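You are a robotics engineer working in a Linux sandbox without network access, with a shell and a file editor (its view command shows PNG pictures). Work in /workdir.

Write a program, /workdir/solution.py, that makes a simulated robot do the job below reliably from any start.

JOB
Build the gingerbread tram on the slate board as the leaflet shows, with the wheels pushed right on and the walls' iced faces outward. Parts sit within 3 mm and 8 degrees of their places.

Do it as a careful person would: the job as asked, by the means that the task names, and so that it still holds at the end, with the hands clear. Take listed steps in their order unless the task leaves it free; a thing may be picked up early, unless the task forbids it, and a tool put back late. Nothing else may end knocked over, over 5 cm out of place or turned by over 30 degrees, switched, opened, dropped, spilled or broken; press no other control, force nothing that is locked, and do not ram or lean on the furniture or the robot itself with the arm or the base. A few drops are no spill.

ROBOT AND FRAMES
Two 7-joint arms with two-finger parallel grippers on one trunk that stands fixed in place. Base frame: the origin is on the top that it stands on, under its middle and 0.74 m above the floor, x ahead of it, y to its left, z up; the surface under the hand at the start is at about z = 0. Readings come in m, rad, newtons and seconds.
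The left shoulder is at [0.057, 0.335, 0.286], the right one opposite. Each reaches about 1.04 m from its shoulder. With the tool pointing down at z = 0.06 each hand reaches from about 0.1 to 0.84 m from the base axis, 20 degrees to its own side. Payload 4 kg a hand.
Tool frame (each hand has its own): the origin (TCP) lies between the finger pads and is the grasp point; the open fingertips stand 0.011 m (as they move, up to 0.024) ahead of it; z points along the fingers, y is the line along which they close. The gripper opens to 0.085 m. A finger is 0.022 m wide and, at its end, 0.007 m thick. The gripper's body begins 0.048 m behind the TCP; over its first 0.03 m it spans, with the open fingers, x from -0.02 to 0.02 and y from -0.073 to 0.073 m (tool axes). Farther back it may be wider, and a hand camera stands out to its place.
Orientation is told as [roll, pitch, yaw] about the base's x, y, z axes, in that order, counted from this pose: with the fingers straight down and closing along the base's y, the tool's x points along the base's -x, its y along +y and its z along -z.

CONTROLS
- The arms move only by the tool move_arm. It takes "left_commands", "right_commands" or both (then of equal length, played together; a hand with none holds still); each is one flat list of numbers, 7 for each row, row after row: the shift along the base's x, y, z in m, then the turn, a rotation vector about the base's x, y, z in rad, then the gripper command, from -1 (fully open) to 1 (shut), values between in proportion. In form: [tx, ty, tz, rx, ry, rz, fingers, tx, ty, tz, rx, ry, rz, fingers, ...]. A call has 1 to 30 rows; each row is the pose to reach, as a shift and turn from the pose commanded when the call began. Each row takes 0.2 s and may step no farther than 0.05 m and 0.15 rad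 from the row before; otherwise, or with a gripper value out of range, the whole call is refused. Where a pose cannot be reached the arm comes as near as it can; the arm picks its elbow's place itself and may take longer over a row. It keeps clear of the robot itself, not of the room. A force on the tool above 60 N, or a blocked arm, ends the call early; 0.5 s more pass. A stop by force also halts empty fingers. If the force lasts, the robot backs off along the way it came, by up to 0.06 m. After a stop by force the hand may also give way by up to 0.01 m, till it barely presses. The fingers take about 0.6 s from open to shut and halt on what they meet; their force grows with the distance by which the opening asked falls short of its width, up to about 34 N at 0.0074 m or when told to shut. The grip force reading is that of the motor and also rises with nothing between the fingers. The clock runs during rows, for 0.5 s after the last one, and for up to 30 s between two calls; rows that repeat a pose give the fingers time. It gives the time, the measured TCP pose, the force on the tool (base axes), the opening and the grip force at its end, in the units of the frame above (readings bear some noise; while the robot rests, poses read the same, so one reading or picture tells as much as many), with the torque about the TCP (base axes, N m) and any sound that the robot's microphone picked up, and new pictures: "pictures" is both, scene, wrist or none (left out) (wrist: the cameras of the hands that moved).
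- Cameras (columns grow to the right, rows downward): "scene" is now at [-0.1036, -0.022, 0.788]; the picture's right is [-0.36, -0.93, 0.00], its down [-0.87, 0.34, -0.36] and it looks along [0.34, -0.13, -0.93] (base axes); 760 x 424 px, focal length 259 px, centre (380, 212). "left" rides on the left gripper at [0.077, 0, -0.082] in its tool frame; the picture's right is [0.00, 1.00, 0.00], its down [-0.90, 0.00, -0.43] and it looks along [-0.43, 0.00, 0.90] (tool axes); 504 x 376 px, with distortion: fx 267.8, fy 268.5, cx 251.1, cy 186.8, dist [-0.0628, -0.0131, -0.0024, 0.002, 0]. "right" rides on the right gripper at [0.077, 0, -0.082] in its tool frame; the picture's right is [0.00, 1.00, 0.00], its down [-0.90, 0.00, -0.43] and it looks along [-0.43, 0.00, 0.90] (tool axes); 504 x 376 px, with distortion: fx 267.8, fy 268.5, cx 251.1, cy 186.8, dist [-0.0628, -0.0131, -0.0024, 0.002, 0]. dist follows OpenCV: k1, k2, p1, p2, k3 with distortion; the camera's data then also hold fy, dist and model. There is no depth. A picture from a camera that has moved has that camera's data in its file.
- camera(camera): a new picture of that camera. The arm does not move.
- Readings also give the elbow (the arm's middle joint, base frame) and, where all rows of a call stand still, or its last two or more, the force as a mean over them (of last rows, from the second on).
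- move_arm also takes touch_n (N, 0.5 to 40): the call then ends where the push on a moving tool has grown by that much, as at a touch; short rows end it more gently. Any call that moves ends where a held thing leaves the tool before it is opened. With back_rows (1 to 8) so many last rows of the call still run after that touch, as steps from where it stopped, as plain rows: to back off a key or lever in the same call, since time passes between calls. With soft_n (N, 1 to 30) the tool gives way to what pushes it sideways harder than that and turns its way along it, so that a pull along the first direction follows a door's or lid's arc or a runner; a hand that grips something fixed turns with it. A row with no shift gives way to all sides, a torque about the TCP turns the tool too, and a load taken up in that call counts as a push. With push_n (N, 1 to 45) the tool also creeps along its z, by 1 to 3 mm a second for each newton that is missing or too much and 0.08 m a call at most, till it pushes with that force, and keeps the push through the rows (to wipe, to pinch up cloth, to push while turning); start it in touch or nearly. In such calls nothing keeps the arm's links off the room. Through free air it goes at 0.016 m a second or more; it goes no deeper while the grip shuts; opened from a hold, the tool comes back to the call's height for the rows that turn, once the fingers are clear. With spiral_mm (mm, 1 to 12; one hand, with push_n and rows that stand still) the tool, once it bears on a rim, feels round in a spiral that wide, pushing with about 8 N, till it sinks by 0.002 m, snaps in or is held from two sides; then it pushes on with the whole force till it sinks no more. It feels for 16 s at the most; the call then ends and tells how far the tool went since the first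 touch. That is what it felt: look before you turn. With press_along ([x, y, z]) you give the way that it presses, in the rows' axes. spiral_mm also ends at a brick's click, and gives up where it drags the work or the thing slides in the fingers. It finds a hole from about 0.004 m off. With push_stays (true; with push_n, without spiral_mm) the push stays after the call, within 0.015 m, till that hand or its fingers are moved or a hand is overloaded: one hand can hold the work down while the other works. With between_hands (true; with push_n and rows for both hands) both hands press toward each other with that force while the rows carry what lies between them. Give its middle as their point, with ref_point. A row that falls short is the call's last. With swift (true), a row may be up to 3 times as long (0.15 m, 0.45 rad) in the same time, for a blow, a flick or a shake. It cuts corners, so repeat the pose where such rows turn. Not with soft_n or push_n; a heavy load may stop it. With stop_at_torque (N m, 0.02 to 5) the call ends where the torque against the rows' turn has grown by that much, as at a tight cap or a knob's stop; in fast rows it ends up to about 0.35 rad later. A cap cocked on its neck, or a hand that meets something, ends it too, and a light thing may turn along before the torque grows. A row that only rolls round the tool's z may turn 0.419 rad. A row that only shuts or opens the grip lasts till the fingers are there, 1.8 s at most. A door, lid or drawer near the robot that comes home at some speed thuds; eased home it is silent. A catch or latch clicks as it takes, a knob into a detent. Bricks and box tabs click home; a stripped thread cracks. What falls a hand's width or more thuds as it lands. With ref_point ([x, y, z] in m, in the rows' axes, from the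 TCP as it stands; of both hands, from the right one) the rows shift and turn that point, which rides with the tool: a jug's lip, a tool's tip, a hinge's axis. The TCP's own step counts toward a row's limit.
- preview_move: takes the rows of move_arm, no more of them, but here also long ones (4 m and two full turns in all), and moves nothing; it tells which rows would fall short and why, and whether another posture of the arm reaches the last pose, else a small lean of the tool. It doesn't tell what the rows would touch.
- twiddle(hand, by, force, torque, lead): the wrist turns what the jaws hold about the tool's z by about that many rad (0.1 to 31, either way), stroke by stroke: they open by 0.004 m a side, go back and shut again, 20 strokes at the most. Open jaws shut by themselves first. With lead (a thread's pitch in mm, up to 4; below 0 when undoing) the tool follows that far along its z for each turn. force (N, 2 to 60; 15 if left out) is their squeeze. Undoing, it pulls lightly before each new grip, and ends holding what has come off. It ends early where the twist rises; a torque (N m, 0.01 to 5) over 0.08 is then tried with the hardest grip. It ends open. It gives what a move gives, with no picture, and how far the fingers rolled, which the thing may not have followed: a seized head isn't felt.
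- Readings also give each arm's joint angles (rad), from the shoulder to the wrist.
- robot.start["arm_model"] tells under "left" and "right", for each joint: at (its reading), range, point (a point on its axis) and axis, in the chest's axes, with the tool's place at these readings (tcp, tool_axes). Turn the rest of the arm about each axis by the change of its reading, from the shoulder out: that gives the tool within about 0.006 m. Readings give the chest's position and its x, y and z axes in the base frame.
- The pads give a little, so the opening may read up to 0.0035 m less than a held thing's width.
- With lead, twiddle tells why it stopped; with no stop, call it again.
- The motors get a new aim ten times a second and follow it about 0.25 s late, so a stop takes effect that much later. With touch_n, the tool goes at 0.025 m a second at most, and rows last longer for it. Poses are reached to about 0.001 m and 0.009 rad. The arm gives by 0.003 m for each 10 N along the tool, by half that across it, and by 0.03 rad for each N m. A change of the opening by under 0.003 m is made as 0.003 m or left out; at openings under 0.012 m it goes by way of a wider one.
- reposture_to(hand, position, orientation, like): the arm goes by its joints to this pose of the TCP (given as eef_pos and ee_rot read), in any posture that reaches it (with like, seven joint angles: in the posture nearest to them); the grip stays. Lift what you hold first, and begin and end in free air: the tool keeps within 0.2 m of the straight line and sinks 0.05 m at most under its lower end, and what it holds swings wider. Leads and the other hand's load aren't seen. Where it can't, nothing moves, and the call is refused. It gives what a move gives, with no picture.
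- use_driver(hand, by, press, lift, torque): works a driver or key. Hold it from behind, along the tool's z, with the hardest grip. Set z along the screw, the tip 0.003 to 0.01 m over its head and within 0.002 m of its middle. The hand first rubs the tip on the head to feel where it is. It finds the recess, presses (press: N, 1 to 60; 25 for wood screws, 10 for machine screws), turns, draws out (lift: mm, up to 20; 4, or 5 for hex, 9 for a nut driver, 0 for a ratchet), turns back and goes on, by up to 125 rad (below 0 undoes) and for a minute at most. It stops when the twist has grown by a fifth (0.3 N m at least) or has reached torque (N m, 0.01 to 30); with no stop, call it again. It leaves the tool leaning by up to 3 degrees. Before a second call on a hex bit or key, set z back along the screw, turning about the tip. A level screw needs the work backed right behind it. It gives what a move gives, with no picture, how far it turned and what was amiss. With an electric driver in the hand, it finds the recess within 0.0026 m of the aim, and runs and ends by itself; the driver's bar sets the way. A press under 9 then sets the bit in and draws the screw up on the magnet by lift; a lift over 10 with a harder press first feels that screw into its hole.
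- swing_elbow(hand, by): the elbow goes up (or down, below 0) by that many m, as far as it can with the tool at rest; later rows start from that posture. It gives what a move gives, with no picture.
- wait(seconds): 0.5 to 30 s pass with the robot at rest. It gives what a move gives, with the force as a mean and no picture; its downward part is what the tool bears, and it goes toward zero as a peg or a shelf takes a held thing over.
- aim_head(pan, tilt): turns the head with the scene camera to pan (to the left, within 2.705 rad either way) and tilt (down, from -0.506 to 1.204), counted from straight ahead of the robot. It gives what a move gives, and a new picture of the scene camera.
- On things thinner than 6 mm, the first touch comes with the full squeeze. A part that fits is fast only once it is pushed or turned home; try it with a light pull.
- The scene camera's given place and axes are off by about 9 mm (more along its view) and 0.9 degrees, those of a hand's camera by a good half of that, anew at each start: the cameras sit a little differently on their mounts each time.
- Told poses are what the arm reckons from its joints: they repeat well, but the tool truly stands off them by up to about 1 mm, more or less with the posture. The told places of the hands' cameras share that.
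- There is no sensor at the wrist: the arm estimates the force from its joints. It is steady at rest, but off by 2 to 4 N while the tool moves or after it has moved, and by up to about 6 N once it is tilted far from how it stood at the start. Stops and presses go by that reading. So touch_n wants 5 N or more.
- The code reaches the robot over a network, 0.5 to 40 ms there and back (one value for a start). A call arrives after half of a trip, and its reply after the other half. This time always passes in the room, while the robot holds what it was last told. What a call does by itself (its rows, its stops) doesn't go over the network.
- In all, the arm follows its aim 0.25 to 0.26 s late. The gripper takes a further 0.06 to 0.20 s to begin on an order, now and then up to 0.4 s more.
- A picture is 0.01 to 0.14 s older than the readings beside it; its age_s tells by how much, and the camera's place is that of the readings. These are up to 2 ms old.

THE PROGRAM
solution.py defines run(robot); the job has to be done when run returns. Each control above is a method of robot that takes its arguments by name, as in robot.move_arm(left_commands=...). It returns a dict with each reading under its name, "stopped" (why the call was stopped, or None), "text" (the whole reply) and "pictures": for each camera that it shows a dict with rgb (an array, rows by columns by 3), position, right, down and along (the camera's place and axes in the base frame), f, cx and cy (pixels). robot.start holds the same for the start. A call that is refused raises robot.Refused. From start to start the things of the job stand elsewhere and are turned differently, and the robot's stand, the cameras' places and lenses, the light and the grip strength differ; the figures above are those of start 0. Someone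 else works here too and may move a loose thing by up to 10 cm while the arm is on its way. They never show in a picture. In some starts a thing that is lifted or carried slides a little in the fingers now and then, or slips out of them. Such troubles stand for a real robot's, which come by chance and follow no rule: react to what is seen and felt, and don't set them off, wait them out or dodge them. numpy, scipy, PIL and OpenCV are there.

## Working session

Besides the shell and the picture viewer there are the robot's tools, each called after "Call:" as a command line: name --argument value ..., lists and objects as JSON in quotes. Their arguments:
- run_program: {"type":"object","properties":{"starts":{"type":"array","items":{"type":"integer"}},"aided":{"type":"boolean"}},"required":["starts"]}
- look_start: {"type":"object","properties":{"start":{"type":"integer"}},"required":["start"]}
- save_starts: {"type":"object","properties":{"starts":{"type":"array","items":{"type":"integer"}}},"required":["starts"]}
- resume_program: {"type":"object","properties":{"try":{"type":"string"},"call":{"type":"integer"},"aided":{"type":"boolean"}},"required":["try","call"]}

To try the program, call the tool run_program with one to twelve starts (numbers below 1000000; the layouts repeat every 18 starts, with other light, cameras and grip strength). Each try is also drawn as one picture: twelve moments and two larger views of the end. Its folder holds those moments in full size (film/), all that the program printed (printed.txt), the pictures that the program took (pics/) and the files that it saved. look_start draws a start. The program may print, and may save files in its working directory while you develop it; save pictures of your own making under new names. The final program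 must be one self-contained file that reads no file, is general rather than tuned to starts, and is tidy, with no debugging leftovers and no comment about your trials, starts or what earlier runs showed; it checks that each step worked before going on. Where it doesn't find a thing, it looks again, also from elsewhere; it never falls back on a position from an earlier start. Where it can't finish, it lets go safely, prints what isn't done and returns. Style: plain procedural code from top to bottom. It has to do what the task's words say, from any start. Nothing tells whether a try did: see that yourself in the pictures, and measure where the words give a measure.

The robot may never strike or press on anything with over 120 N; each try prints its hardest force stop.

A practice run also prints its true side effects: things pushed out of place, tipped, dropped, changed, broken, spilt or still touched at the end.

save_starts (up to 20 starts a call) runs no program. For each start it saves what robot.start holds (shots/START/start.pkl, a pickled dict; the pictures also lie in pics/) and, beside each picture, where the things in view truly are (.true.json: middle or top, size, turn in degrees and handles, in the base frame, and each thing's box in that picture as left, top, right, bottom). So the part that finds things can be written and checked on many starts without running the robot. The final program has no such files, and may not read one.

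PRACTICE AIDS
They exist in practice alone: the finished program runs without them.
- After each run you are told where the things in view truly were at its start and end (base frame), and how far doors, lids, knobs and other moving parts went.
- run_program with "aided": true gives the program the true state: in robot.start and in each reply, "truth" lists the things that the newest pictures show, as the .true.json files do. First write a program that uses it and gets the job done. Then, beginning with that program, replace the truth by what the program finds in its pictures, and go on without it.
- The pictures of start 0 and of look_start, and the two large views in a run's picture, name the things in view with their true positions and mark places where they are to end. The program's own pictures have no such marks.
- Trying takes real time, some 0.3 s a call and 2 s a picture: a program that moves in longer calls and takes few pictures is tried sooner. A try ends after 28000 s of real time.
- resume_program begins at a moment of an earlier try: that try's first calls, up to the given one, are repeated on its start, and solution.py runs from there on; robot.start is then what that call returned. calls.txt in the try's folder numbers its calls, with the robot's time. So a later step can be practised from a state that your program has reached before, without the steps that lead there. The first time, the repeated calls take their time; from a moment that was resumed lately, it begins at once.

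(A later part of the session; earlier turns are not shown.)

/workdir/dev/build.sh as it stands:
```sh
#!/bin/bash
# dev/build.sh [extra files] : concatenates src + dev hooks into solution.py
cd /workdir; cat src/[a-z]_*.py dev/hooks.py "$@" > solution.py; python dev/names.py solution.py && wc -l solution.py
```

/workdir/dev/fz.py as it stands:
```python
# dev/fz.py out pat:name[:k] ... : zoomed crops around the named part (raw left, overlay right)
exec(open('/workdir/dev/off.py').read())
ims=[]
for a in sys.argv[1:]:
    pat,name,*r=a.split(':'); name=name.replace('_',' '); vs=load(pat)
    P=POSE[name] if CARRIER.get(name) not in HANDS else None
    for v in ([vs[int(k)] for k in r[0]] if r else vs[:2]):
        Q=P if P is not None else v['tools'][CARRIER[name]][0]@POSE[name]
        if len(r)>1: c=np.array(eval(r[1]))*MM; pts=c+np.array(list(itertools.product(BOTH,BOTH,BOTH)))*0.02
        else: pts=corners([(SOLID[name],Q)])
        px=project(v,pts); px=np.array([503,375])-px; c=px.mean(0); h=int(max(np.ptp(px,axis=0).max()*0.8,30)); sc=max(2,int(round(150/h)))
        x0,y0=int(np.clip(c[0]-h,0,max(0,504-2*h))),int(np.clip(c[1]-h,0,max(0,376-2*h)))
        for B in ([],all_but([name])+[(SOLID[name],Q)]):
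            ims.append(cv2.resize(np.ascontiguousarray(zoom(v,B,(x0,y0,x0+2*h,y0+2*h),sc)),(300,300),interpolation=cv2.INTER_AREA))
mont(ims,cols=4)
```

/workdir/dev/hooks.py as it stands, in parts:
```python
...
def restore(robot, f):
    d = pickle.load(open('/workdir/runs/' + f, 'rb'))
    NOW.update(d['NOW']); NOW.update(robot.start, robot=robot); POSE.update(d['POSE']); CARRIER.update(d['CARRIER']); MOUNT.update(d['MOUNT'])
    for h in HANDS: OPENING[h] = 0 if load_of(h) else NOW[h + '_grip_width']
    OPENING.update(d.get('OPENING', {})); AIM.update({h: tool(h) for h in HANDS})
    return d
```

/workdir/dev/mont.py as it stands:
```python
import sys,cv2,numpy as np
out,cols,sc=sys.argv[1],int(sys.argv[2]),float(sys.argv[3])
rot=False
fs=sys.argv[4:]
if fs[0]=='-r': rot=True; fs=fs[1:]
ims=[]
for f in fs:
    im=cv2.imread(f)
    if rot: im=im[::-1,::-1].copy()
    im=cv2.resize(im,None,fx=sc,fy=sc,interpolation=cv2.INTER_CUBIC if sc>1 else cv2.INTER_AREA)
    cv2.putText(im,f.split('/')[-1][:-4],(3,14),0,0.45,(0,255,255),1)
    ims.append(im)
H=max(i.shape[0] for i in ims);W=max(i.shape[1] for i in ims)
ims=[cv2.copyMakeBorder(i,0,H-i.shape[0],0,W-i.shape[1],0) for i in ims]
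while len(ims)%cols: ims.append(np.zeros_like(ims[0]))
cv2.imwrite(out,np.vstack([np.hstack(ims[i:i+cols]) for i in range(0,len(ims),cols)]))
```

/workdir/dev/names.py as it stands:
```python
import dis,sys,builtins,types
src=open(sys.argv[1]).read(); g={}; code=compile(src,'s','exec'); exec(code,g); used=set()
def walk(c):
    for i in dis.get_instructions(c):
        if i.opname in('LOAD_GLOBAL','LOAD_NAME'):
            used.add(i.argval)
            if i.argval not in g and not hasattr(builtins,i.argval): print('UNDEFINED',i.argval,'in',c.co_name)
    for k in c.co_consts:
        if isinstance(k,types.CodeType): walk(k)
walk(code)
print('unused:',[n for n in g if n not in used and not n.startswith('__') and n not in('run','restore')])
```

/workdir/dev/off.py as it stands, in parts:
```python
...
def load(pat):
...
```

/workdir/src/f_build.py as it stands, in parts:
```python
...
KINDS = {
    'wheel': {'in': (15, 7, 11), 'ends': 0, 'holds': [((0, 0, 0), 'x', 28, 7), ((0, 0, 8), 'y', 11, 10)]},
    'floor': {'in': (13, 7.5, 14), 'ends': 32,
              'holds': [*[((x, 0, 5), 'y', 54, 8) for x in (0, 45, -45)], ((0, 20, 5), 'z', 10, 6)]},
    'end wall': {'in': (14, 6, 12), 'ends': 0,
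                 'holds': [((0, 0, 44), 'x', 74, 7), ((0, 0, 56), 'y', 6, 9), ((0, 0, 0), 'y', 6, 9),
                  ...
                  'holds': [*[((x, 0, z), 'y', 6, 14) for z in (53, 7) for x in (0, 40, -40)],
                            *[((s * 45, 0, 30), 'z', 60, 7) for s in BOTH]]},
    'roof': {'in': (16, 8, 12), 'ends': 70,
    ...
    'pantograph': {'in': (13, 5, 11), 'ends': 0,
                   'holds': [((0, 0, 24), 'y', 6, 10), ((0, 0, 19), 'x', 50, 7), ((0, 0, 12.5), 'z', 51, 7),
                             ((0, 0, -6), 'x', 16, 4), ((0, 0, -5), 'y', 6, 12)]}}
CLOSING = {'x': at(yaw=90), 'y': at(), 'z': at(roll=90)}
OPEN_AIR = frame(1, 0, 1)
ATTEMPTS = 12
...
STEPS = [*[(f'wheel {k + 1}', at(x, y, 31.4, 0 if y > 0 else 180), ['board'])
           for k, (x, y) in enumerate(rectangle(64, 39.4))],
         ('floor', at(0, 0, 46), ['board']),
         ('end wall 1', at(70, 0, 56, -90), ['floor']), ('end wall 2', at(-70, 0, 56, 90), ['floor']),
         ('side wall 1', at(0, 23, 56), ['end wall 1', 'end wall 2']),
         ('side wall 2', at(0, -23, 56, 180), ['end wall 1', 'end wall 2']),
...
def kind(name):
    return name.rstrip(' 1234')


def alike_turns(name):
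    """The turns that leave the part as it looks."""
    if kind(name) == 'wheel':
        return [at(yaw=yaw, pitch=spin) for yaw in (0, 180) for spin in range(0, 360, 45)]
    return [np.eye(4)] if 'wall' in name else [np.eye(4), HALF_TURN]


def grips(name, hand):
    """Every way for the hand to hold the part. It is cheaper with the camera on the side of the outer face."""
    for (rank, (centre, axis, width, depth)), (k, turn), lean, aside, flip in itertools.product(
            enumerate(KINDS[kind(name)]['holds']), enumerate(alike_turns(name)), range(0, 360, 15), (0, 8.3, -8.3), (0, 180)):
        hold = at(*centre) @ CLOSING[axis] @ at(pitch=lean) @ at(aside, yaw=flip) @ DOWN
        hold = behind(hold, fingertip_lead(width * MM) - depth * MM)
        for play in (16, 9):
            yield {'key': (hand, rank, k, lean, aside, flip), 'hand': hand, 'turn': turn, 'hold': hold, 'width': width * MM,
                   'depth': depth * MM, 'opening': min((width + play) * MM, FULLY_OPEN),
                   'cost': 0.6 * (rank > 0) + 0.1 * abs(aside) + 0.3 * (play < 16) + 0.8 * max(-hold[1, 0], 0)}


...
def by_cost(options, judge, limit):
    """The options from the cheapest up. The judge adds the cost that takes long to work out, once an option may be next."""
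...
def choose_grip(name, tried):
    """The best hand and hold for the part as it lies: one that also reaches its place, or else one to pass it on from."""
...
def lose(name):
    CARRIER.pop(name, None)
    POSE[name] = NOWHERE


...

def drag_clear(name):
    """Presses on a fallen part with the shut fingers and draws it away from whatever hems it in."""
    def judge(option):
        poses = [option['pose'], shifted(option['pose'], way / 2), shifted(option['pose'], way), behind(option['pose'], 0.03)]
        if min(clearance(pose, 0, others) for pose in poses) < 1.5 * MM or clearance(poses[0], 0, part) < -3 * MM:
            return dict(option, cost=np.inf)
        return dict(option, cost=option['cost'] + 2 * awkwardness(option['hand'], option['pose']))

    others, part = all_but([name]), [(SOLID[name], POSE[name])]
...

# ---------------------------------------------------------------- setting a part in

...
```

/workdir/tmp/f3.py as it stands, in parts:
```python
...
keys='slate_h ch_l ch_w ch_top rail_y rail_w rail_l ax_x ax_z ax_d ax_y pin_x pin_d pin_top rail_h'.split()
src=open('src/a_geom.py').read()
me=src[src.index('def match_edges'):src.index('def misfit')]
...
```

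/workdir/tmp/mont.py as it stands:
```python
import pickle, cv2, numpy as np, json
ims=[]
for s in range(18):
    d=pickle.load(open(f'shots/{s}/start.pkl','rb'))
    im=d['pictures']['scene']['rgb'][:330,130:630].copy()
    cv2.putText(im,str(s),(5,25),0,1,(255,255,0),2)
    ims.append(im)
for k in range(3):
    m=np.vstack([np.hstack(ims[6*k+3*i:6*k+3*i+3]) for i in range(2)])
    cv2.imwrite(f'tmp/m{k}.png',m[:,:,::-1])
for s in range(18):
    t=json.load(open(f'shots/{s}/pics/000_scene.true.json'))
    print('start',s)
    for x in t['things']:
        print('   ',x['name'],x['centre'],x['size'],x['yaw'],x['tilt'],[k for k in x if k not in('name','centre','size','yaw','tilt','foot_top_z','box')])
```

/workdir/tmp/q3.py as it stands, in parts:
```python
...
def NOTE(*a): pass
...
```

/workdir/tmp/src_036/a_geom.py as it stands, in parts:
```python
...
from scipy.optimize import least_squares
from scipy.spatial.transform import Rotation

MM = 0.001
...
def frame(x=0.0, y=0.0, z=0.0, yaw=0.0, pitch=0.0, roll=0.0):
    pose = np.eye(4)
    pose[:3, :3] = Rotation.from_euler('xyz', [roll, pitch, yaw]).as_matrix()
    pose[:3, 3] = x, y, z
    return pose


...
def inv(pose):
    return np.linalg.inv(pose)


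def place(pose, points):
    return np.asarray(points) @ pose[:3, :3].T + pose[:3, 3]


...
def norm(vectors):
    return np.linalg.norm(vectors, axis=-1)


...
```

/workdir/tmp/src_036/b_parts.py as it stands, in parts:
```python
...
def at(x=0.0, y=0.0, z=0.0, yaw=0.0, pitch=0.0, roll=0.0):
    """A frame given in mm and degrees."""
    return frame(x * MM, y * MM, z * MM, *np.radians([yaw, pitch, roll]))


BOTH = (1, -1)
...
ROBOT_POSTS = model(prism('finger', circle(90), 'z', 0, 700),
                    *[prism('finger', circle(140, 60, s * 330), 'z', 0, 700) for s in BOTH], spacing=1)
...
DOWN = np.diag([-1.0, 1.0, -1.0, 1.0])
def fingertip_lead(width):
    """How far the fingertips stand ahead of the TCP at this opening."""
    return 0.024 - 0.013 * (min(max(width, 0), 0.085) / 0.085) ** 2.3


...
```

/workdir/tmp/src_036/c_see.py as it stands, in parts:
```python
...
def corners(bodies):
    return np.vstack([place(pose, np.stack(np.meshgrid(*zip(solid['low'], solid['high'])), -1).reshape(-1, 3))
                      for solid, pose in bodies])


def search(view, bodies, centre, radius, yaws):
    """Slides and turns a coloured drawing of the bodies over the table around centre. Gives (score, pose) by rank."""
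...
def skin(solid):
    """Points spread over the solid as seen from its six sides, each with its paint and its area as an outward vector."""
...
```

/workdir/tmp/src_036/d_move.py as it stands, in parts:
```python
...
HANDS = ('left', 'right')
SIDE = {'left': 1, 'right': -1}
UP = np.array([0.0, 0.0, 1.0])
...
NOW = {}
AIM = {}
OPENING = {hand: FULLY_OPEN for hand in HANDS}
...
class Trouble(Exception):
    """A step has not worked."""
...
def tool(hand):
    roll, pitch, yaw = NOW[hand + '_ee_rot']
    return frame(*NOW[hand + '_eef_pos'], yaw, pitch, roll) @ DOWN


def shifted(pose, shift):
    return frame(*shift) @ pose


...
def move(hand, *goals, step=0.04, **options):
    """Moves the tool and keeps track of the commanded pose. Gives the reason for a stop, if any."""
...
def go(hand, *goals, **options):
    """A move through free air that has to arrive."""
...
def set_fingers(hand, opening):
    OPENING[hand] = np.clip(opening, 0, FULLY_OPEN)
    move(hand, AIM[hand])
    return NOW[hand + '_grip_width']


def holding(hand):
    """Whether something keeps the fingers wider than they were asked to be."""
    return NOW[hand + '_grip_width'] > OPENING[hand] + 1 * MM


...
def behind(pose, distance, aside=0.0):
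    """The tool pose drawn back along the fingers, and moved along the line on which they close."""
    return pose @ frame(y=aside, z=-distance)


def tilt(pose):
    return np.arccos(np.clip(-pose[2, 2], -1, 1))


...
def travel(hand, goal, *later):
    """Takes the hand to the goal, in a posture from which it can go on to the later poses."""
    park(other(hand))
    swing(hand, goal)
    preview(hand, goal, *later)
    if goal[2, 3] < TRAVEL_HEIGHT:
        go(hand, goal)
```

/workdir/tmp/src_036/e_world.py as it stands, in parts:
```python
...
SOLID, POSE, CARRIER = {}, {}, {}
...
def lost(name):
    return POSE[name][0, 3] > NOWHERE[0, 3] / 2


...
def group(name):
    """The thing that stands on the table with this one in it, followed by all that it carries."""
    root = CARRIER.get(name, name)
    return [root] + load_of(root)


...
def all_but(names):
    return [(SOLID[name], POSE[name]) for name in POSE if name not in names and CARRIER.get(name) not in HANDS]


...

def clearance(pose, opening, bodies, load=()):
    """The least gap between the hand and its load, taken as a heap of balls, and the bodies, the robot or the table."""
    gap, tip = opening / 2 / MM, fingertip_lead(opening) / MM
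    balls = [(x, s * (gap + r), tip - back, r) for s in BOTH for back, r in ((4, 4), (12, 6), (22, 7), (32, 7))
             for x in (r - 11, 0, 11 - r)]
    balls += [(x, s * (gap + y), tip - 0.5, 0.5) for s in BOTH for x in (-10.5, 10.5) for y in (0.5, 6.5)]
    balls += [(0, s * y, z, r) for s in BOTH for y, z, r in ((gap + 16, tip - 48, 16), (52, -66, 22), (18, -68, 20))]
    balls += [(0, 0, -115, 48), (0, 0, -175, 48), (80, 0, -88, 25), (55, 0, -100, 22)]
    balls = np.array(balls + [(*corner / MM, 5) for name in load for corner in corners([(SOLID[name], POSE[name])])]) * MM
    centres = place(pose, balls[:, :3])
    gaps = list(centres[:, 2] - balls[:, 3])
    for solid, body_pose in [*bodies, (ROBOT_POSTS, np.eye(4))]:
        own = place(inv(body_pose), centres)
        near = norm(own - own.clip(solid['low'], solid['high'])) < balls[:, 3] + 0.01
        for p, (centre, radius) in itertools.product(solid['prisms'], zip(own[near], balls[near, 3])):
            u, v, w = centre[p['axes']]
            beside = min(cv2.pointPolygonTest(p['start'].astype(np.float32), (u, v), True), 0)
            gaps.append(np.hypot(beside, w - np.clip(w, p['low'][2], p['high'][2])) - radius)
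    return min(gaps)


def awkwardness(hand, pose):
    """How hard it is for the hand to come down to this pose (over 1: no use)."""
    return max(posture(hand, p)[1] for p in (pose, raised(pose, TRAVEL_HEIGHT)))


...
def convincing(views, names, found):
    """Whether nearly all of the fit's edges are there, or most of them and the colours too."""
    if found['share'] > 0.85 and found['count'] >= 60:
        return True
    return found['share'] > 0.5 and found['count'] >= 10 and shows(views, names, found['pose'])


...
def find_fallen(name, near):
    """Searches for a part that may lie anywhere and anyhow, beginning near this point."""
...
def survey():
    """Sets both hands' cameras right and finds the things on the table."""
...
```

```bash
cd /workdir && sed -n 427,438p runs/039_start1/calls.txt | cut -c1-200; ls runs/039_start1 | grep -v "^s[0-9]"; grep -E "guess sign|spot sign|grip sign" runs/039_start13/log.txt | head -14 | sed -E 's/ +/ /g' | cut -c1-140; python dev/fz.py '039_start13/s840_pantograph_fallen:pantograph:0123' '039_start1/s426_side_wall_1_fallen:side_wall_1:01'
```

```text
427 874.6 s move_arm
428 883.7 s reposture_to
429 883.8 s preview_move
430 885.3 s move_arm
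431 887.0 s move_arm
432 888.4 s move_arm
433 892.2 s move_arm
434 895.3 s move_arm
435 897.2 s move_arm
436 900.2 s move_arm
437 901.7 s reposture_to
438 901.7 s preview_move
calls.txt
film
film.png
log.txt
pics
printed.txt
solution.py
[57 183/125] guess sign 1 0.700 [497. -0.5]
[57 183/125] spot sign 1 [ 0.41 -1.87 -2.12 -2.56 -1.23 114.39] 1.000 56
[66 225/151] guess sign 2 0.509 [ 608. -321.]
[66 225/151] spot sign 2 [ 1.71 -5.52 0.09 0. 0.01 2.75] 0.154 6
[70 232/156] spot sign 2 [-0.01 -3.18 0.04 -0. 0. 1.89] 0.111 4
[70 232/156] guess sign 2 0.502 [497. -3.5]
[70 232/156] spot sign 2 [ 0.73 1. -2.24 -2.9 -0.6 -94.79] 1.000 56
[70 232/156] spot sign 2 [ -0.51 2.49 -0.75 0.19 0.11 -78.29] 0.971 34
[74 237/160] spot sign 2 [ -1.6 1.67 -0.28 -0.7 0.12 -79.24] 0.935 29
[609 1271/1031] grip sign 1 ('right', 0, 0, 15, 0, 180) 2.424 True [ 0. 4.77 26.79]
[653 1363/1103] grip sign 1 ('left', 1, 0, 0, 0, 180) 1.881 True [ 0. 0. 31.26]
[687 1440/1169] grip sign 2 ('left', 0, 0, 0, 0, 180) 0.182 True [ 0. 0. 23.42]
[692 1450/1173] spot sign 2 [ -0.18 1.13 0.38 -2.93 2.18 -11.58] 0.989 89
```

View /workdir/tmp/a.png

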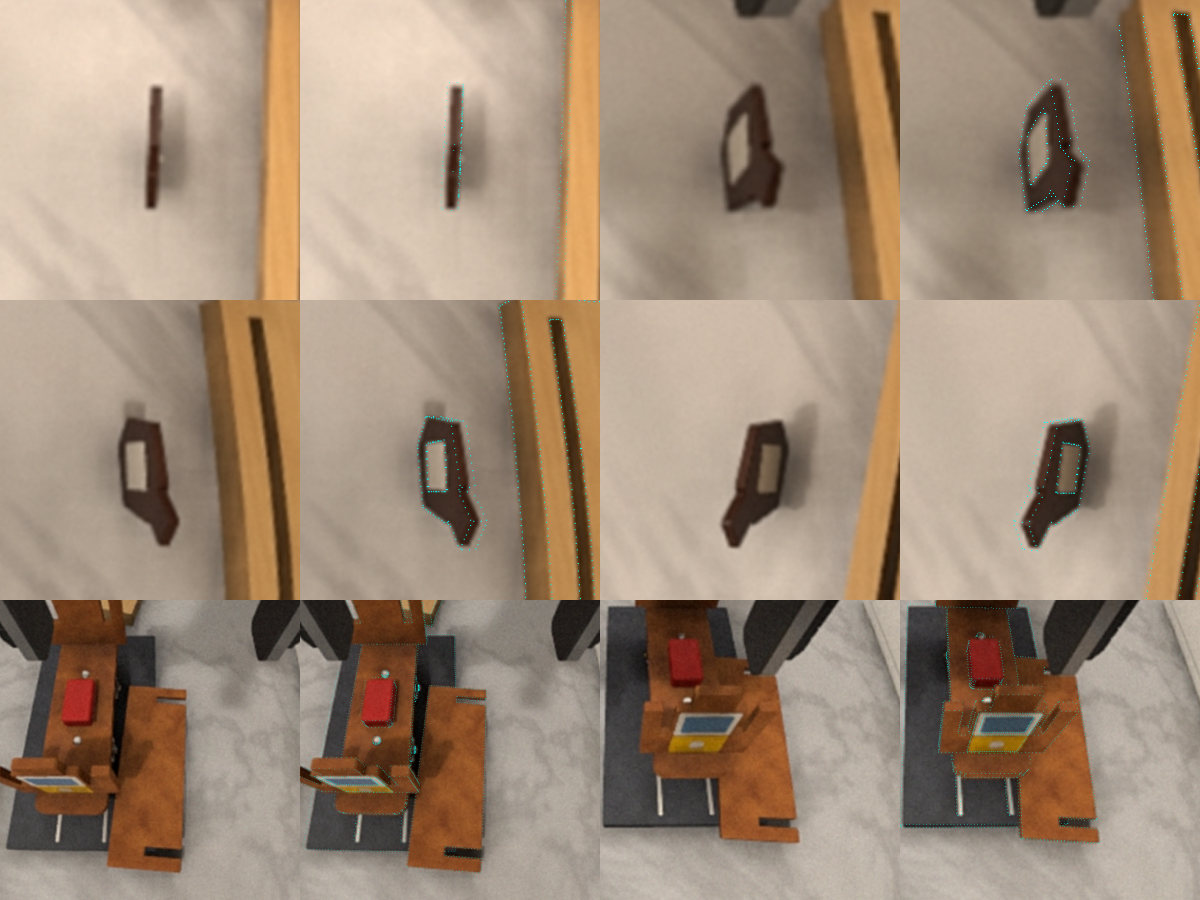

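```bash
cd /workdir && awk -F'[][ ]' '$2>=722' runs/039_start13/log.txt | grep -v -E "stray|place \[|is home" | sed -E 's/ +/ /g' | cut -c1-130; python dev/mont.py tmp/a.png 3 0.6 runs/039_start13/s786_pantograph_meet.jpg runs/039_start13/s850*jpg 
```

```text
[726 1508/1228] spot pantograph holder [ 0.29 -0.34 0.37 -3.09 2.43 -1.26] 0.980 245
[728 1510/1230] part pantograph [ 0.09 -0.14 -0.26 -3.6 -9.18 0.26] 0.947 162 z -0.238
[731 1514/1232] width 4.700 37.800 [1.0, 0.6, 1.2]
[737 1522/1240] TROUBLE pantograph the pantograph has slipped out of the fingers
[766 1567/1284] fallen pantograph (0.65, 256) [393.95 -89.07 20.5 ] up [-0.85 -0.01 0.53] [(0.64, 618), (0.63, 613), (0.64, 623), 
[766 1567/1284] shows pantograph 0.677
[766 1567/1288] grip pantograph ('right', 2, 0, 270, 0, 0) 4.739 False [-18.48 0. 12.5 ]
[772 1588/1296] glance pantograph [ 0.15 -0.19 -0.51 9.5 21.04 -4.79] 0.659 87
[775 1592/1298] width 49.500 17.800 [-0.5, -1.2, 3.0]
[778 1596/1302] SLID pantograph [-4.75 2.01 6.72 0.79 19.18 -2.38] 0.800 124 0.562 1
[778 1596/1305] second grip ('left', 0, 1, 0, -8.3, 180) 1.098 1.037
[779 1596/1307] detour
[788 1623/1326] width 4.500 37.200 [-5.4, -2.1, 0.2]
[795 1643/1343] TROUBLE pantograph the pantograph has slipped out of the fingers
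[840 1722/1409] fallen pantograph (0.64, 285) [ 417.67 -332.61 26.37] up [ 0.75 0. -0.66] [(0.57, 489), (0.64, 503), (0.57, 486), 
[840 1722/1410] shows pantograph 0.644
[840 1722/1411] grip pantograph ('right', 0, 1, 225, 0, 180) 2.696 False [-9.88 0. 14.12]
[846 1746/1421] glance pantograph [ 0.06 -0.06 0.12 -30.42 0.58 23.4 ] 0.246 15
[849 1751/1424] width 4.000 37.500 [-1.2, -0.9, 0.2]
[849 1751/1424] TROUBLE pantograph the fingers have missed the pantograph
[852 1754/1427] grip pantograph ('right', 0, 0, 135, 0, 0) 2.696 False [ 9.88 0. 14.12]
[857 1759/1430] spot pantograph [-10.54 -3.06 4.18 -16.23 2.77 22.68] 0.643 63
[857 1759/1430] shows pantograph 0.694
[857 1759/1430] TROUBLE pantograph the pantograph has been moved
[860 1762/1432] grip pantograph ('right', 0, 1, 225, 0, 0) 2.833 False [-12.35 0. 11.65]
[865 1776/1438] spot pantograph [ 3.39 -1.08 10.55 34.55 -0.35 -13.96] 0.779 67
[865 1776/1438] shows pantograph 0.812
[865 1776/1438] TROUBLE pantograph the pantograph has been moved
[894 1825/1479] fallen pantograph (0.59, 223) [ 417.78 -333.08 26.36] up [-0.76 0.01 -0.65] [(0.59, 415), (0.57, 413), (0.6, 415),
[894 1825/1479] shows pantograph 0.634
[894 1825/1481] grip pantograph ('right', 0, 1, 135, 0, 180) 2.723 False [ 9.88 0. 14.12]
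[900 1842/1487] glance pantograph [ 0.13 1.23 0.03 27.15 3.33 -36.73] 0.407 33
[903 1847/1490] width 4.000 36.700 [-2.0, 0.6, 2.1]
[903 1847/1490] TROUBLE pantograph the fingers have missed the pantograph
[906 1850/1492] grip pantograph ('right', 0, 0, 225, 0, 0) 2.723 False [-9.88 0. 14.12]
[911 1856/1495] spot pantograph [ 5.84 -2.15 10.64 28.41 1.54 -8.21] 0.737 70
[911 1856/1495] shows pantograph 0.821
[911 1856/1495] TROUBLE pantograph the pantograph has been moved
```

View /workdir/tmp/a.png

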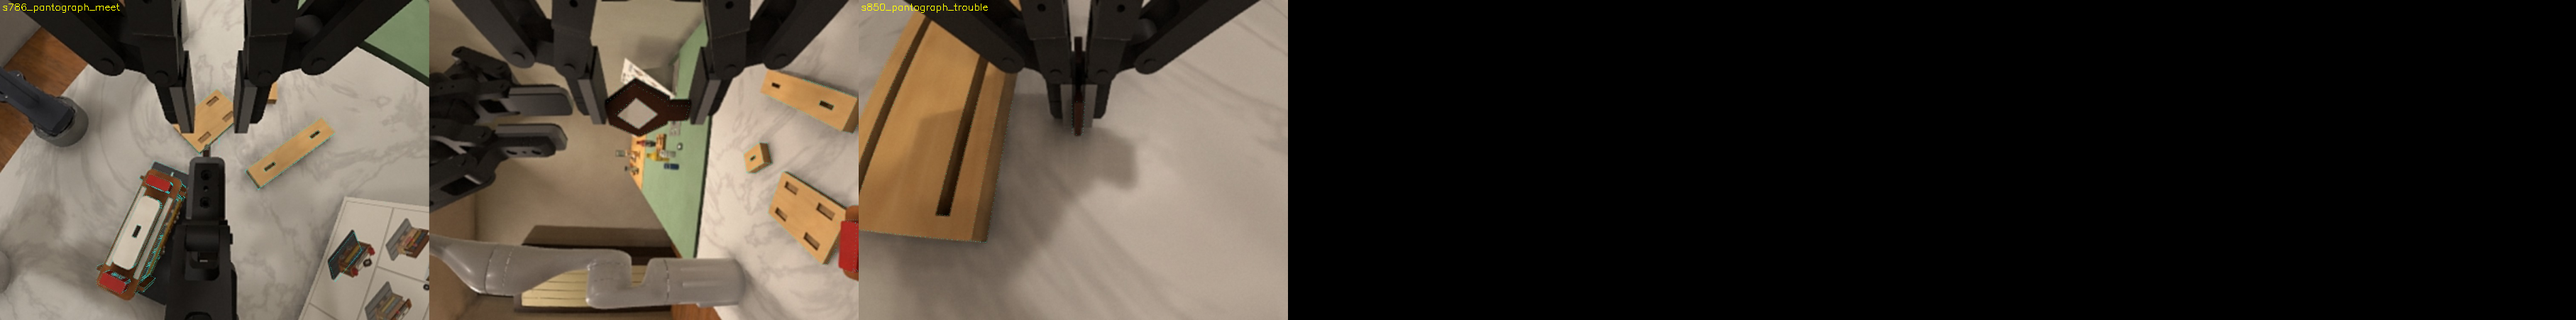

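```bash
cd /workdir && cat > tmp/w.py <<'EOF'
import glob,pickle,re,collections
D=collections.defaultdict(list)
for f in glob.glob('runs/0[23][0-9]_start*/log.txt'):
    if int(f[5:8])<29: continue
    name=None
    for l in open(f):
        m=re.search(r'\] grip ([a-z ]+?)( \d)? \(',l)
        if m: name=m.group(1)
        m=re.search(r'\] width ([\d.]+) ([\d.]+)',l)
        if m and float(m.group(1))<12: D[name].append((float(m.group(1)),float(m.group(2)),f[5:-8]))
for k,v in D.items(): print(k,[(a,int(b)) for a,b,c in sorted(v)])
for f in glob.glob('runs/0[23][0-9]_start*/log.txt'):
    if int(f[5:8])<29: continue
    for l in open(f):
        m=re.search(r'\[(\d+) .*TROUBLE (.*)(slipped|left the tool;|missed)',l)
        if m:
            p=glob.glob(f[:-7]+'s%03d_*trouble.pkl'%(int(m.group(1))+1))
            if p:
                d=pickle.load(open(p[0],'rb')); print(f[5:-8],l.split('TROUBLE')[1].strip()[:70],[(round(d['NOW'][h+'_grip_width']*1e3,1),round(d.get('OPENING',{}).get(h,0)*1e3,1),d['NOW'][h+'_finger_force']) for h in ('left','right') if d['NOW'][h+'_grip_width']<.06])
EOF
python tmp/w.py
```

```text
end wall [(5.3, 38), (5.3, 39), (5.3, 39), (6.0, 22), (6.1, 13)]
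side wall [(4.7, 38), (4.7, 38), (4.8, 38), (5.1, 35), (5.3, 39), (5.6, 22), (5.6, 23), (5.8, 28), (6.0, 8), (6.0, 14), (6.0, 15), (6.0, 15), (6.0, 15), (6.0, 16), (6.1, 9), (6.1, 9), (6.1, 9), (6.1, 10)]
pantograph [(4.0, 36), (4.0, 37), (4.5, 37), (4.7, 37), (4.7, 37), (5.6, 21)]
None [(4.7, 32), (4.8, 14), (4.8, 29), (4.8, 29), (4.8, 37), (4.8, 37), (5.0, 37), (5.0, 37), (5.1, 26), (5.1, 26), (5.1, 37), (5.3, 28), (5.3, 29), (5.3, 32), (5.3, 38), (5.5, 27), (5.5, 27), (5.6, 22), (5.6, 25), (5.6, 26), (5.6, 26), (5.6, 26), (5.7, 26), (5.7, 26), (5.7, 26), (5.7, 26), (5.9, 7), (5.9, 7), (5.9, 8), (5.9, 10), (6.0, 9), (6.0, 10), (6.0, 11), (6.0, 14), (6.1, 13), (6.1, 14), (6.1, 15)]
035_start13 side wall 1 stopped in row 8 (right hand): the held thing left the too [(3.2, np.float64(3.0), 0.1)]
035_start13 pantograph the pantograph has slipped out of the fingers [(4.0, np.float64(3.0), 36.8), (42.5, np.float64(41.8), 0.0)]
039_start3 sign 2 stopped (left hand): the held thing left the tool; the commande [(10.4, np.float64(10.0), 0.1)]
036_start13 roof stopped (right hand): the held thing left the tool; the commanded [(24.8, np.float64(25.0), 0.1)]
030_start14 sign 2 stopped in row 4 (right hand): the held thing left the tool; th [(28.7, np.float64(29.0), 0.1)]
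030_start14 pantograph the pantograph has slipped out of the fingers [(2.4, np.float64(3.0), 0.0), (51.4, np.float64(51.7), 0.2)]
030_start9 pantograph stopped in row 4 (left hand): the held thing left the tool; [(2.2, np.float64(3.0), 0.2), (42.8, np.float64(42.1), 0.2)]
036_start1 wheel 3 the wheel 3 has slipped out of the fingers [(23.2, np.float64(23.0), 0.1)]
036_start1 side wall 1 the side wall 1 has slipped out of the fingers [(4.0, np.float64(3.0), 37.6)]
039_start13 pantograph the pantograph has slipped out of the fingers [(4.0, np.float64(3.0), 37.1)]
039_start13 pantograph the pantograph has slipped out of the fingers [(4.0, np.float64(3.0), 36.7)]
039_start13 pantograph the fingers have missed the pantograph [(4.0, np.float64(3.0), 37.5)]
039_start13 pantograph the fingers have missed the pantograph [(4.0, np.float64(3.0), 36.7)]
```

```bash
cd /workdir && python - <<'EOF'
p='src/d_move.py'; s=open(p).read()
s=s.replace('''    """Whether something keeps the fingers wider than they were asked to be."""
    return NOW[hand + '_grip_width'] > OPENING[hand] + 1 * MM''','''    """Whether something keeps the fingers from the opening that they were asked for."""
    return NOW[hand + '_grip_width'] > OPENING[hand] + 1.5 * MM or NOW[hand + '_finger_force'] > 5''')
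open(p,'w').write(s)

p='src/e_world.py'; s=open(p).read()
old=s[s.index("def clearance("):s.index("def awkwardness(")]
new='''def least_gap(centres, radii, bodies):
    """The least gap between a heap of balls and the bodies, the robot or the table; below 0 where they overlap."""
    gaps = list(centres[:, 2] - radii)
    for solid, pose in [*bodies, (ROBOT_POSTS, np.eye(4))]:
        own = place(inv(pose), centres)
        near = norm(own - own.clip(solid['low'], solid['high'])) < radii + 0.01
        for p, (centre, radius) in itertools.product(solid['prisms'], zip(own[near], radii[near])):
            u, v, w = centre[p['axes']]
            beside = -cv2.pointPolygonTest(p['start'].astype(np.float32), (u, v), True)
            beyond = max(p['low'][2] - w, w - p['high'][2])
            gaps.append((np.hypot(beside, beyond) if min(beside, beyond) > 0 else max(beside, beyond)) - radius)
    return min(gaps)


def clearance(pose, opening, bodies, load=()):
    """The least gap around the hand and its load."""
    gap, tip = opening / 2 / MM, fingertip_lead(opening) / MM
    balls = [(x, s * (gap + r), tip - back, r) for s in BOTH for back, r in ((4, 4), (12, 6), (22, 7), (32, 7))
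             for x in (r - 11, 0, 11 - r)]
    balls += [(x, s * (gap + y), tip - 0.5, 0.5) for s in BOTH for x in (-10.5, 10.5) for y in (0.5, 6.5)]
    balls += [(0, s * y, z, r) for s in BOTH for y, z, r in ((gap + 16, tip - 48, 16), (52, -66, 22), (18, -68, 20))]
    balls += [(0, 0, -115, 48), (0, 0, -175, 48), (80, 0, -88, 25), (55, 0, -100, 22)]
    balls = np.array(balls + [(*corner / MM, 5) for name in load for corner in corners([(SOLID[name], POSE[name])])]) * MM
    return least_gap(place(pose, balls[:, :3]), balls[:, 3], bodies)


'''
s=s.replace(old,new)
s=s.replace('''    """Whether nearly all of the fit's edges are there, or most of them and the colours too."""
''','''    """Whether nearly all of the fit's edges are there, or most of them and the colours too, and it isn't a known twin."""
    if any(solid is SOLID[names[0]] and norm((pose - found['pose'])[:3, 3]) < 8 * MM for solid, pose in all_but(names)):
        return False
''')
open(p,'w').write(s)

p='src/f_build.py'; s=open(p).read()
old=s[s.index("def drag_clear(name):"):s.index("# ---------------------------------------------------------------- setting a part in")]
new='''def pushes(name):
    """Level pushes on the part's sides that nothing blocks, first those that leave the most room around it."""
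    def room(way):
        return np.minimum(obstacles.query((points + way)[:, :2])[0], 0.02).mean()

    def judge(option):
        deepest = min(least_gap(points + k * option['way'], np.zeros(len(points)), others) for k in (0.3, 0.65, 1))
        return option if deepest > resting - 2 * MM else dict(option, cost=np.inf)

    others, (points, _, areas) = all_but([name]), skin(SOLID[name])
    points, sideways = place(POSE[name], points), areas @ POSE[name][:3, :3].T / norm(areas)[:, None] * (1, 1, 0)
    edges = np.vstack([place(pose, solid['edges'][:, 0]) for solid, pose in others])
    obstacles = KDTree(edges[edges[:, 2] > points[:, 2].min() + 4 * MM, :2])
    resting, options = least_gap(points, np.zeros(len(points)), others), []
    for (point, side), length in itertools.product(zip(points, sideways), (0.025, 0.05, 0.085)):
        if norm(side) > 0.6:
            way = -length * side / norm(side)
            lever = abs(np.cross(point - points.mean(0), way)[2]) / length
            options.append({'point': point, 'way': way, 'cost': 0.06 * length + 0.1 * lever - room(way)})
    return by_cost(options, judge, 0.01 - room(0))


def push_clear(name):
    """Pushes a fallen part away from whatever hems it in, with the shut fingers."""
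    def judge(option):
        pose = option['pose']
        gaps = [clearance(behind(pose, back), 0, all_but([])) for back in (0, 0.015, 0.04)]
        if min(gaps + [clearance(shifted(pose, k * way), 0, all_but([name])) for k in (0.3, 0.65, 1)]) < 1 * MM:
            return dict(option, cost=np.inf)
        return dict(option, cost=option['cost'] + sum(awkwardness(option['hand'], p) for p in (pose, shifted(pose, way))))

    for option in itertools.islice(pushes(name), 150):
        point, way = option['point'], option['way']
        tips = frame(*point, np.arctan2(way[1], way[0])) @ at(-16, 0, -1)
        leans = [(0, 0, 0), (3, 0, 0), (4, -20, 0), (4, 0, 20), (4, 0, -20)]
        options = [{'hand': hand, 'pose': tips @ at(z=z, pitch=pitch, roll=roll) @ at(yaw=yaw) @ behind(DOWN, fingertip_lead(0)),
                    'cost': z / 10 + 0.2 * (yaw % 180 == 0) + 0.5 * abs(point[1] - SIDE[hand] * 0.3)}
                   for hand, (z, pitch, roll), yaw in itertools.product(HANDS, leans, range(0, 360, 90))]
        best = next(by_cost(options, judge, 2.5), None)
        if best:
            break
    else:
        raise Trouble(f'there is no way to get at the {name}')
    hand, pose = best['hand'], best['pose']
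    NOTE('drag', name, hand, best['cost'], place(inv(POSE[name]), point) / MM, way / MM, tilt(pose))
    OPENING[hand] = 0
    travel(hand, behind(pose, 0.1), pose, shifted(pose, way))
    set_fingers(hand, 0)
    if not move(hand, pose, step=0.005, touch_n=8):
        move(hand, shifted(pose, way * (1 + 7 * MM / norm(way))), step=0.004, touch_n=10)
    NOTE('dragged', (tool(hand) - pose)[:3, 3] / MM, NOW[hand + '_ft_force'], NOW['stopped'])
    move(hand, behind(shifted(AIM[hand], -3 * MM * way / norm(way)), 0.05), step=0.01)


'''
s=s.replace(old,new).replace('drag_clear(name)','push_clear(name)')
open(p,'w').write(s)
p='src/a_geom.py'; s=open(p).read()
s=s.replace("from scipy.spatial.transform import Rotation","from scipy.spatial import KDTree\nfrom scipy.spatial.transform import Rotation")
open(p,'w').write(s)
EOF
dev/build.sh; cat tmp/g2.py
```

```text
unused: []
1796 solution.py
exec(open('/workdir/dev/off.py').read())
def travel(*a): raise Trouble('planned')
for a in sys.argv[1:]:
    pat,name=a.split(':'); name=name.replace('_',' '); load(pat); t=time.time()
    g=choose_grip(name,[]); print(pat,bool(g),'%.0f s'%(time.time()-t)); t=time.time()
    try: drag_clear(name)
    except Trouble as e: print(e,'%.0f s'%(time.time()-t))
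```

```bash
cd /workdir && sed -i "s/\*\[((s \* 45, 0, 30), 'z', 60, 7) for s in BOTH\]\]},/*[((x, 0, 30), 'z', 60, 7) for x in (20, -20, 58, -58)]]},/" src/f_build.py && dev/build.sh && cat > tmp/g2.py <<'EOF'
exec(open('/workdir/dev/off.py').read())
W={}
def travel(hand,a,p,q): W['w']=(q-p)[:3,3]; raise Trouble('planned')
for a in sys.argv[1:]:
    pat,name=a.split(':'); name=name.replace('_',' '); load(pat); print('==',pat, 'board frame',place(inv(POSE['board']),POSE[name][:3,3])/MM,'up',POSE[name][2,:3])
    for k in range(3):
        t=time.time(); g=choose_grip(name,[]); print('  grip',bool(g),'%.0f s'%(time.time()-t)); t=time.time()
        if g and k: break
        W.clear()
        try: push_clear(name)
        except Trouble as e: print('  ',e,'%.0f s'%(time.time()-t))
        if not W: break
        POSE[name]=shifted(POSE[name],W['w'])
EOF
ls runs/035_start{1,10,13}/*fallen.pkl | tr '\n' ' '; python tmp/g2.py 039_start1/s426_side_wall_1_fallen:side_wall_1 039_start3/s220_floor_fallen:floor 035_start10/s561_side_wall_1_fallen:side_wall_1 035_start13/s780_pantograph_fallen:pantograph 035_start1/s171_wheel_3_fallen:wheel_3 2>&1 | sed -E 's/ +/ /g' | cut -c1-160
```

```text
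unused: []
1796 solution.py
runs/035_start1/s171_wheel_3_fallen.pkl runs/035_start1/s199_wheel_3_fallen.pkl runs/035_start1/s226_wheel_3_fallen.pkl runs/035_start1/s252_wheel_3_fallen.pkl runs/035_start10/s154_wheel_1_fallen.pkl runs/035_start10/s299_wheel_4_fallen.pkl runs/035_start10/s483_side_wall_1_fallen.pkl runs/035_start10/s509_side_wall_1_fallen.pkl runs/035_start10/s535_side_wall_1_fallen.pkl runs/035_start10/s561_side_wall_1_fallen.pkl runs/035_start13/s226_wheel_4_fallen.pkl runs/035_start13/s422_end_wall_2_fallen.pkl runs/035_start13/s508_side_wall_1_fallen.pkl runs/035_start13/s659_sign_1_fallen.pkl runs/035_start13/s780_pantograph_fallen.pkl runs/035_start13/s808_pantograph_fallen.pkl runs/035_start13/s836_pantograph_fallen.pkl runs/035_start13/s866_pantograph_fallen.pkl == 039_start1/s426_side_wall_1_fallen board frame [-46.73 -91.62 16.07] up [ 0. -1. 0.03]
grip side wall 1 ('left', 9, 0, 0, -8.3, 0) 4.376 False [-66.3 -15.67 30. ]
 grip True 1 s
drag side wall 1 left 0.244 [84. 0.03 33.69] [ -1.3 -24.97 -0. ] 0.000
 planned 6 s
grip side wall 1 ('right', 9, 0, 0, 0, 0) 3.555 False [-58. -15.67 30. ]
 grip True 1 s
== 039_start3/s220_floor_fallen board frame [-0.09 99.25 -0.26] up [-0. 0.01 1. ]
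 grip False 4 s
drag floor left 0.408 [-0. 12. 19.99] [-22.58 10.74 -0. ] 0.000
 planned 2 s
grip floor ('right', 0, 1, 0, 0, 180) 0.532 True [ 0. 0. 20.42]
 grip True 3 s
== 035_start10/s561_side_wall_1_fallen board frame [ 0.45 -7.62 27.91] up [ 0. -0.99 -0.12]
 grip False 2 s
drag side wall 1 right 0.563 [-84. 0.03 33.69] [ 9.56 -23.1 0. ] 0.349
 planned 32 s
grip side wall 1 ('right', 8, 0, 30, 8.3, 0) 5.927 False [72.27 -8.12 30. ]
 grip True 2 s
== 035_start13/s780_pantograph_fallen board frame [ 1.32 -52.61 14.51] up [ 0. -1. 0.05]
 grip False 3 s
drag pantograph right 0.661 [21.66 -1.55 14.62] [ 3.14 -24.8 -0. ] 0.349
 planned 63 s
 grip False 3 s
drag pantograph right 0.641 [21.66 -1.55 14.62] [ 3.14 -24.8 -0. ] 0.349
 planned 71 s
 grip False 3 s
drag pantograph right 0.586 [ 8. -1.55 -10.87] [ 10.68 -84.33 -0. ] 0.349
 planned 78 s
== 035_start1/s171_wheel_3_fallen board frame [ 2.53 28.44 27.65] up [ 0.72 0.05 -0.7 ]
 grip False 11 s
 there is no way to get at the wheel 3 56 s
```

```bash
cd /workdir && cat > dev/x8.py <<'EOF'

def run(robot):
    restore(robot, '039_start1/s426_side_wall_1_fallen.pkl')
    name = 'side wall 1'
    near = POSE[name][:3, 3]
    for force, way in ((5, (0, -0.02, 0)), (10, (0, -0.02, 0)), (5, (0.02, 0, 0))):
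        lose(name); find_fallen(name, near)
        mid = place(POSE[name], [0, 0, 0.03]); near = mid
        pose = frame(*(mid + UP * 3 * MM), 0) @ behind(DOWN, fingertip_lead(0))
        hand = 'right'
        OPENING[hand] = 0
        travel(hand, behind(pose, 0.1), pose)
        set_fingers(hand, 0)
        go(hand, behind(pose, 0.008))
        move(hand, behind(pose, -4 * MM), step=0.001, touch_n=6)
        NOTE('touched', (tool(hand) - pose)[:3, 3] / MM, NOW[hand + '_ft_force'], NOW['stopped'])
        move(hand, AIM[hand], AIM[hand], AIM[hand], shifted(AIM[hand], np.array(way)), step=0.004, push_n=force)
        NOTE('dragged', (tool(hand) - pose)[:3, 3] / MM, NOW[hand + '_ft_force'], NOW['stopped'], NOW['text'][:200])
        move(hand, behind(AIM[hand], 0.05), step=0.01)
    lose(name); find_fallen(name, near)
EOF
dev/build.sh dev/x8.py; sed -n 424,428p runs/039_start1/calls.txt
```

```text
unused: []
1816 solution.py
424 855.6 s camera
425 857.5 s move_arm
426 857.5 s camera
427 874.6 s move_arm
428 883.7 s reposture_to
```

Call:
resume_program --try "039_start1" --call 426

```text
start 1: the program ran to its end; ended at 1184 s after 129 calls; force stops 0; side effects: none; picture: runs/040_start1/film.png
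truly, at the start (base frame, m): slate board middle [0.379, 0.061, 0.03], turned -88.0 degrees; chocolate wheel middle [0.177, 0.246, 0.02], turned -103.0 degrees; chocolate wheel middle [0.226, 0.235, 0.02], turned -103.0 degrees; chocolate wheel middle [0.161, 0.178, 0.02], turned -103.0 degrees; chocolate wheel middle [0.21, 0.167, 0.02], turned -103.0 degrees; gingerbread floor middle [0.11, -0.084, 0.012], turned -80.0 degrees; gingerbread end wall middle [0.428, 0.363, 0.053], turned -104.0 degrees; gingerbread end wall middle [0.399, 0.246, 0.053], turned -104.0 degrees; gingerbread side wall middle [0.463, -0.245, 0.036], turned -77.0 degrees; gingerbread side wall middle [0.514, -0.233, 0.036], turned -77.0 degrees; gingerbread roof middle [0.31, -0.245, 0.01], turned -155.0 degrees; marzipan sign middle [0.277, -0.003, 0.009], turned -68.0 degrees; marzipan sign middle [0.197, 0.087, 0.009], turned -179.0 degrees; chocolate pantograph middle [0.232, 0.364, 0.033], turned -115.0 degrees; biscuit holder middle [0.488, -0.239, 0.01], turned -77.0 degrees; biscuit holder middle [0.414, 0.305, 0.011], turned -104.0 degrees
truly, at the end (base frame, m): slate board middle [0.379, 0.061, 0.03], turned -88.0 degrees; gingerbread floor middle [0.378, 0.06, 0.058], turned 92.0 degrees; gingerbread end wall middle [0.376, 0.13, 0.087], turned -179.0 degrees; gingerbread end wall middle [0.38, -0.01, 0.087], turned 2.0 degrees; gingerbread side wall middle [0.441, 0.017, 0.017], turned -93.0 degrees; gingerbread side wall middle [0.513, -0.233, 0.036], turned -77.0 degrees; gingerbread roof middle [0.31, -0.245, 0.01], turned -155.0 degrees; marzipan sign middle [0.277, -0.003, 0.009], turned -68.0 degrees; marzipan sign middle [0.197, 0.087, 0.009], turned -179.0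 degrees; chocolate pantograph middle [0.232, 0.364, 0.033], turned -115.0 degrees; biscuit holder middle [0.194, 0.208, 0.006], turned -103.0 degrees; biscuit holder middle [0.414, 0.305, 0.011], turned -104.0 degrees; biscuit holder middle [0.232, 0.364, 0.01], turned -115.0 degrees; leaflet middle [0.704, -0.002, 0.133], turned -92.0 degrees; biscuit holder middle [0.488, -0.239, 0.01], turned -77.0 degrees
```

```bash
cd /workdir && grep -E "fallen|touched|dragged" runs/040_start1/log.txt | sed -E 's/ +/ /g; s/ \[\(.*//' | cut -c1-250
```

```text
[24 896/456] fallen side wall 1 (0.79, 601) [441.07 17.58 17.18] up [ 0. -1. -0.01]
[32 934/471] touched [-0.17 0.02 -0.42] [0.8, 1.2, 1.0] stopped in row 13 (right hand): the force on the tool changed by as much as was asked; the commanded pose now lies on the row's line, as far along as the tool got
[33 937/475] dragged [ -0.27 -16.98 -0.52] [-0.1, 4.6, 5.4] None clock: 936.9
[59 992/530] fallen side wall 1 (0.77, 591) [441.25 17.44 17.07] up [ 0. -1. 0.01]
[67 1030/547] touched [-0.15 0.16 -0.5 ] [-0.8, 0.9, 3.6] stopped in row 13 (right hand): the force on the tool changed by as much as was asked; the commanded pose now lies on the row's line, as far along as the tool got
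[68 1032/550] dragged [ 0.55 -14.94 -0.5 ] [-1.7, 6.1, 8.9] None clock: 1032.5
[94 1088/602] fallen side wall 1 (0.77, 585) [441.12 17.31 16.85] up [ 0. -1. -0.]
[102 1126/621] touched [-0.02 -0.01 -0.38] [-0.1, 0.2, 2.7] stopped in row 11 (right hand): the force on the tool changed by as much as was asked; the commanded pose now lies on the row's line, as far along as the tool got
[103 1128/624] dragged [20.28 -0.31 -2.28] [-1.3, 0.9, 2.8] None clock: 1128.4
[129 1184/680] fallen side wall 1 (0.76, 581) [441.99 17.3 16.97] up [-0. -1. -0.]
```

```bash
cd /workdir && python - <<'EOF'
p='src/f_build.py'; s=open(p).read()
s=s.replace("""[((0, 0, 24), 'y', 6, 10), ((0, 0, 19), 'x', 50, 7), ((0, 0, 12.5), 'z', 51, 7),
                             ((0, 0, -6), 'x', 16, 4), ((0, 0, -5), 'y', 6, 12)]}}""","""[((0, 0, 24), 'y', 6, 10), ((0, 0, 19), 'slant', 39, 7), ((0, 0, 19), 'x', 50, 7),
                             ((0, 0, 12.5), 'z', 51, 7), ((0, 0, -6), 'x', 16, 4), ((0, 0, -5), 'y', 6, 12)]}}""")
s=s.replace("'z': at(roll=90)}","'z': at(roll=90), 'slant': at(pitch=39) @ at(yaw=90)}")
s=s.replace("""enumerate(KINDS[kind(name)]['holds']), enumerate(alike_turns(name)), range(0, 360, 15), (0, 8.3, -8.3), (0, 180)):""",
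"""enumerate(KINDS[kind(name)]['holds']), enumerate(alike_turns(name)), range(0, 360, 15), ASIDES, (0, 180)):""")
s=s.replace("OPEN_AIR = frame(1, 0, 1)","ASIDES = (0, 8.3, -8.3, 11.5, -11.5)\nOPEN_AIR = frame(1, 0, 1)")
s=s.replace("0.1 * abs(aside) + 0.3","0.012 * aside ** 2 + 0.3")
open(p,'w').write(s)
EOF
dev/build.sh; cat > tmp/g3.py <<'EOF'
exec(open('/workdir/dev/off.py').read())
def NOTE(*a): pass
W={}
def travel(hand,a,p,q): W['w']=(q-p)[:3,3]; raise Trouble('planned')
rng=np.random.default_rng(int(sys.argv[1])); t0=time.time()
RESTS={'wheel':[at(),at(roll=90)],'floor':[at(),at(roll=180),at(roll=90)],'end wall':[at(roll=90),at(roll=-90),at(pitch=90)],'side wall':[at(roll=90),at(roll=-90),at()],'roof':[at(),at(roll=180)],'sign':[at(),at(roll=90),at(roll=180),at(pitch=90)],'pantograph':[at(roll=90),at(pitch=130)]}
surv=sorted(glob.glob('/workdir/runs/0{}_start*/*survey.pkl'.format('30')))
while time.time()-t0<int(sys.argv[2]):
    f=surv[rng.integers(len(surv))]; load(f[len('/workdir/runs/'):-4])
    if lost('board'): continue
    k=int(rng.choice([2,3,4,5,6,7,8,9,10,11,12,12]))
    for n,pl,_ in STEPS[:k]: POSE[n],CARRIER[n]=POSE['board']@pl,'board'
    name=STEPS[k][0]; lose(name); pts=SOLID[name]['edges'][::3,0]
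    for _ in range(200):
        r=rng.integers(len(RESTS[kind(name)])); long=KINDS[kind(name)]['ends']>0
        yaw=rng.normal()*(8 if long else 60)+(0 if long else 90*rng.integers(2))
        P=at(rng.uniform(-90,90)*(0.4 if long else 1),rng.uniform(-105,105),0,yaw)@RESTS[kind(name)][r]
        q=place(P,pts); c=(q.max(0)+q.min(0))/2
        P=shifted(P,[0,0,(0.015 if abs(c[1])<0.065 else 0.0002)-q[:,2].min()]); Q=POSE['board']@P
        if least_gap(place(Q,pts),np.zeros(len(pts)),all_but([name]))>-0.0006: break
    else: continue
    POSE[name]=Q; out=[]; t=time.time()
    for j in range(3):
        g=choose_grip(name,[])
        if g: out.append('grip%d%s'%(g['key'][1],'' if g['final'] else '+pass')); break
        W.clear()
        try: push_clear(name)
        except Trouble as e: pass
        if not W: out.append('NO PUSH'); break
        out.append('push%d,%d'%tuple(POSE['board'][:2,:2].T@W['w'][:2]/MM)); POSE[name]=shifted(POSE[name],W['w'])
    print('OK ' if g else 'BAD',f.split('/')[3][4:],name,'rest',r,'at %d,%d yaw %d'%(c[0]/MM,c[1]/MM,yaw),out,'%.0fs'%(time.time()-t),flush=True)
EOF
export OMP_NUM_THREADS=1 OPENBLAS_NUM_THREADS=1; (python tmp/g3.py 1 400 > tmp/o1.txt 2>&1 & python tmp/g3.py 2 400 > tmp/o2.txt 2>&1; wait); cat tmp/o1.txt tmp/o2.txt | grep -c OK;  cat tmp/o1.txt tmp/o2.txt | grep -E "BAD|push|Error" | sort | cut -c1-150
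```

```text
unused: []
1797 solution.py
68
BAD start13 sign 2 rest 2 at 48,43 yaw -56 ['NO PUSH'] 142s
BAD start6 pantograph rest 1 at 69,-40 yaw 31 ['NO PUSH'] 121s
BAD start8 sign 1 rest 0 at -41,-50 yaw 135 ['NO PUSH'] 141s
OK  start10 roof rest 1 at 5,97 yaw -2 ['push-24,1', 'grip1+pass'] 14s
OK  start11 side wall 2 rest 0 at 14,-107 yaw -1 ['push24,0', 'push24,0', 'grip8+pass'] 7s
OK  start13 roof rest 0 at 0,60 yaw -10 ['push-24,4', 'push-24,4', 'grip2'] 47s
OK  start14 roof rest 1 at -24,-63 yaw 1 ['push-24,0', 'grip1+pass'] 14s
OK  start16 roof rest 0 at -6,58 yaw 6 ['push24,2', 'push24,2', 'grip1'] 20s
OK  start16 roof rest 1 at -6,-63 yaw 2 ['push-24,0', 'grip1+pass'] 14s
OK  start16 side wall 2 rest 2 at -32,43 yaw 4 ['push-24,-2', 'grip2'] 65s
OK  start9 roof rest 1 at 0,99 yaw 1 ['push24,0', 'grip2+pass'] 13s
```

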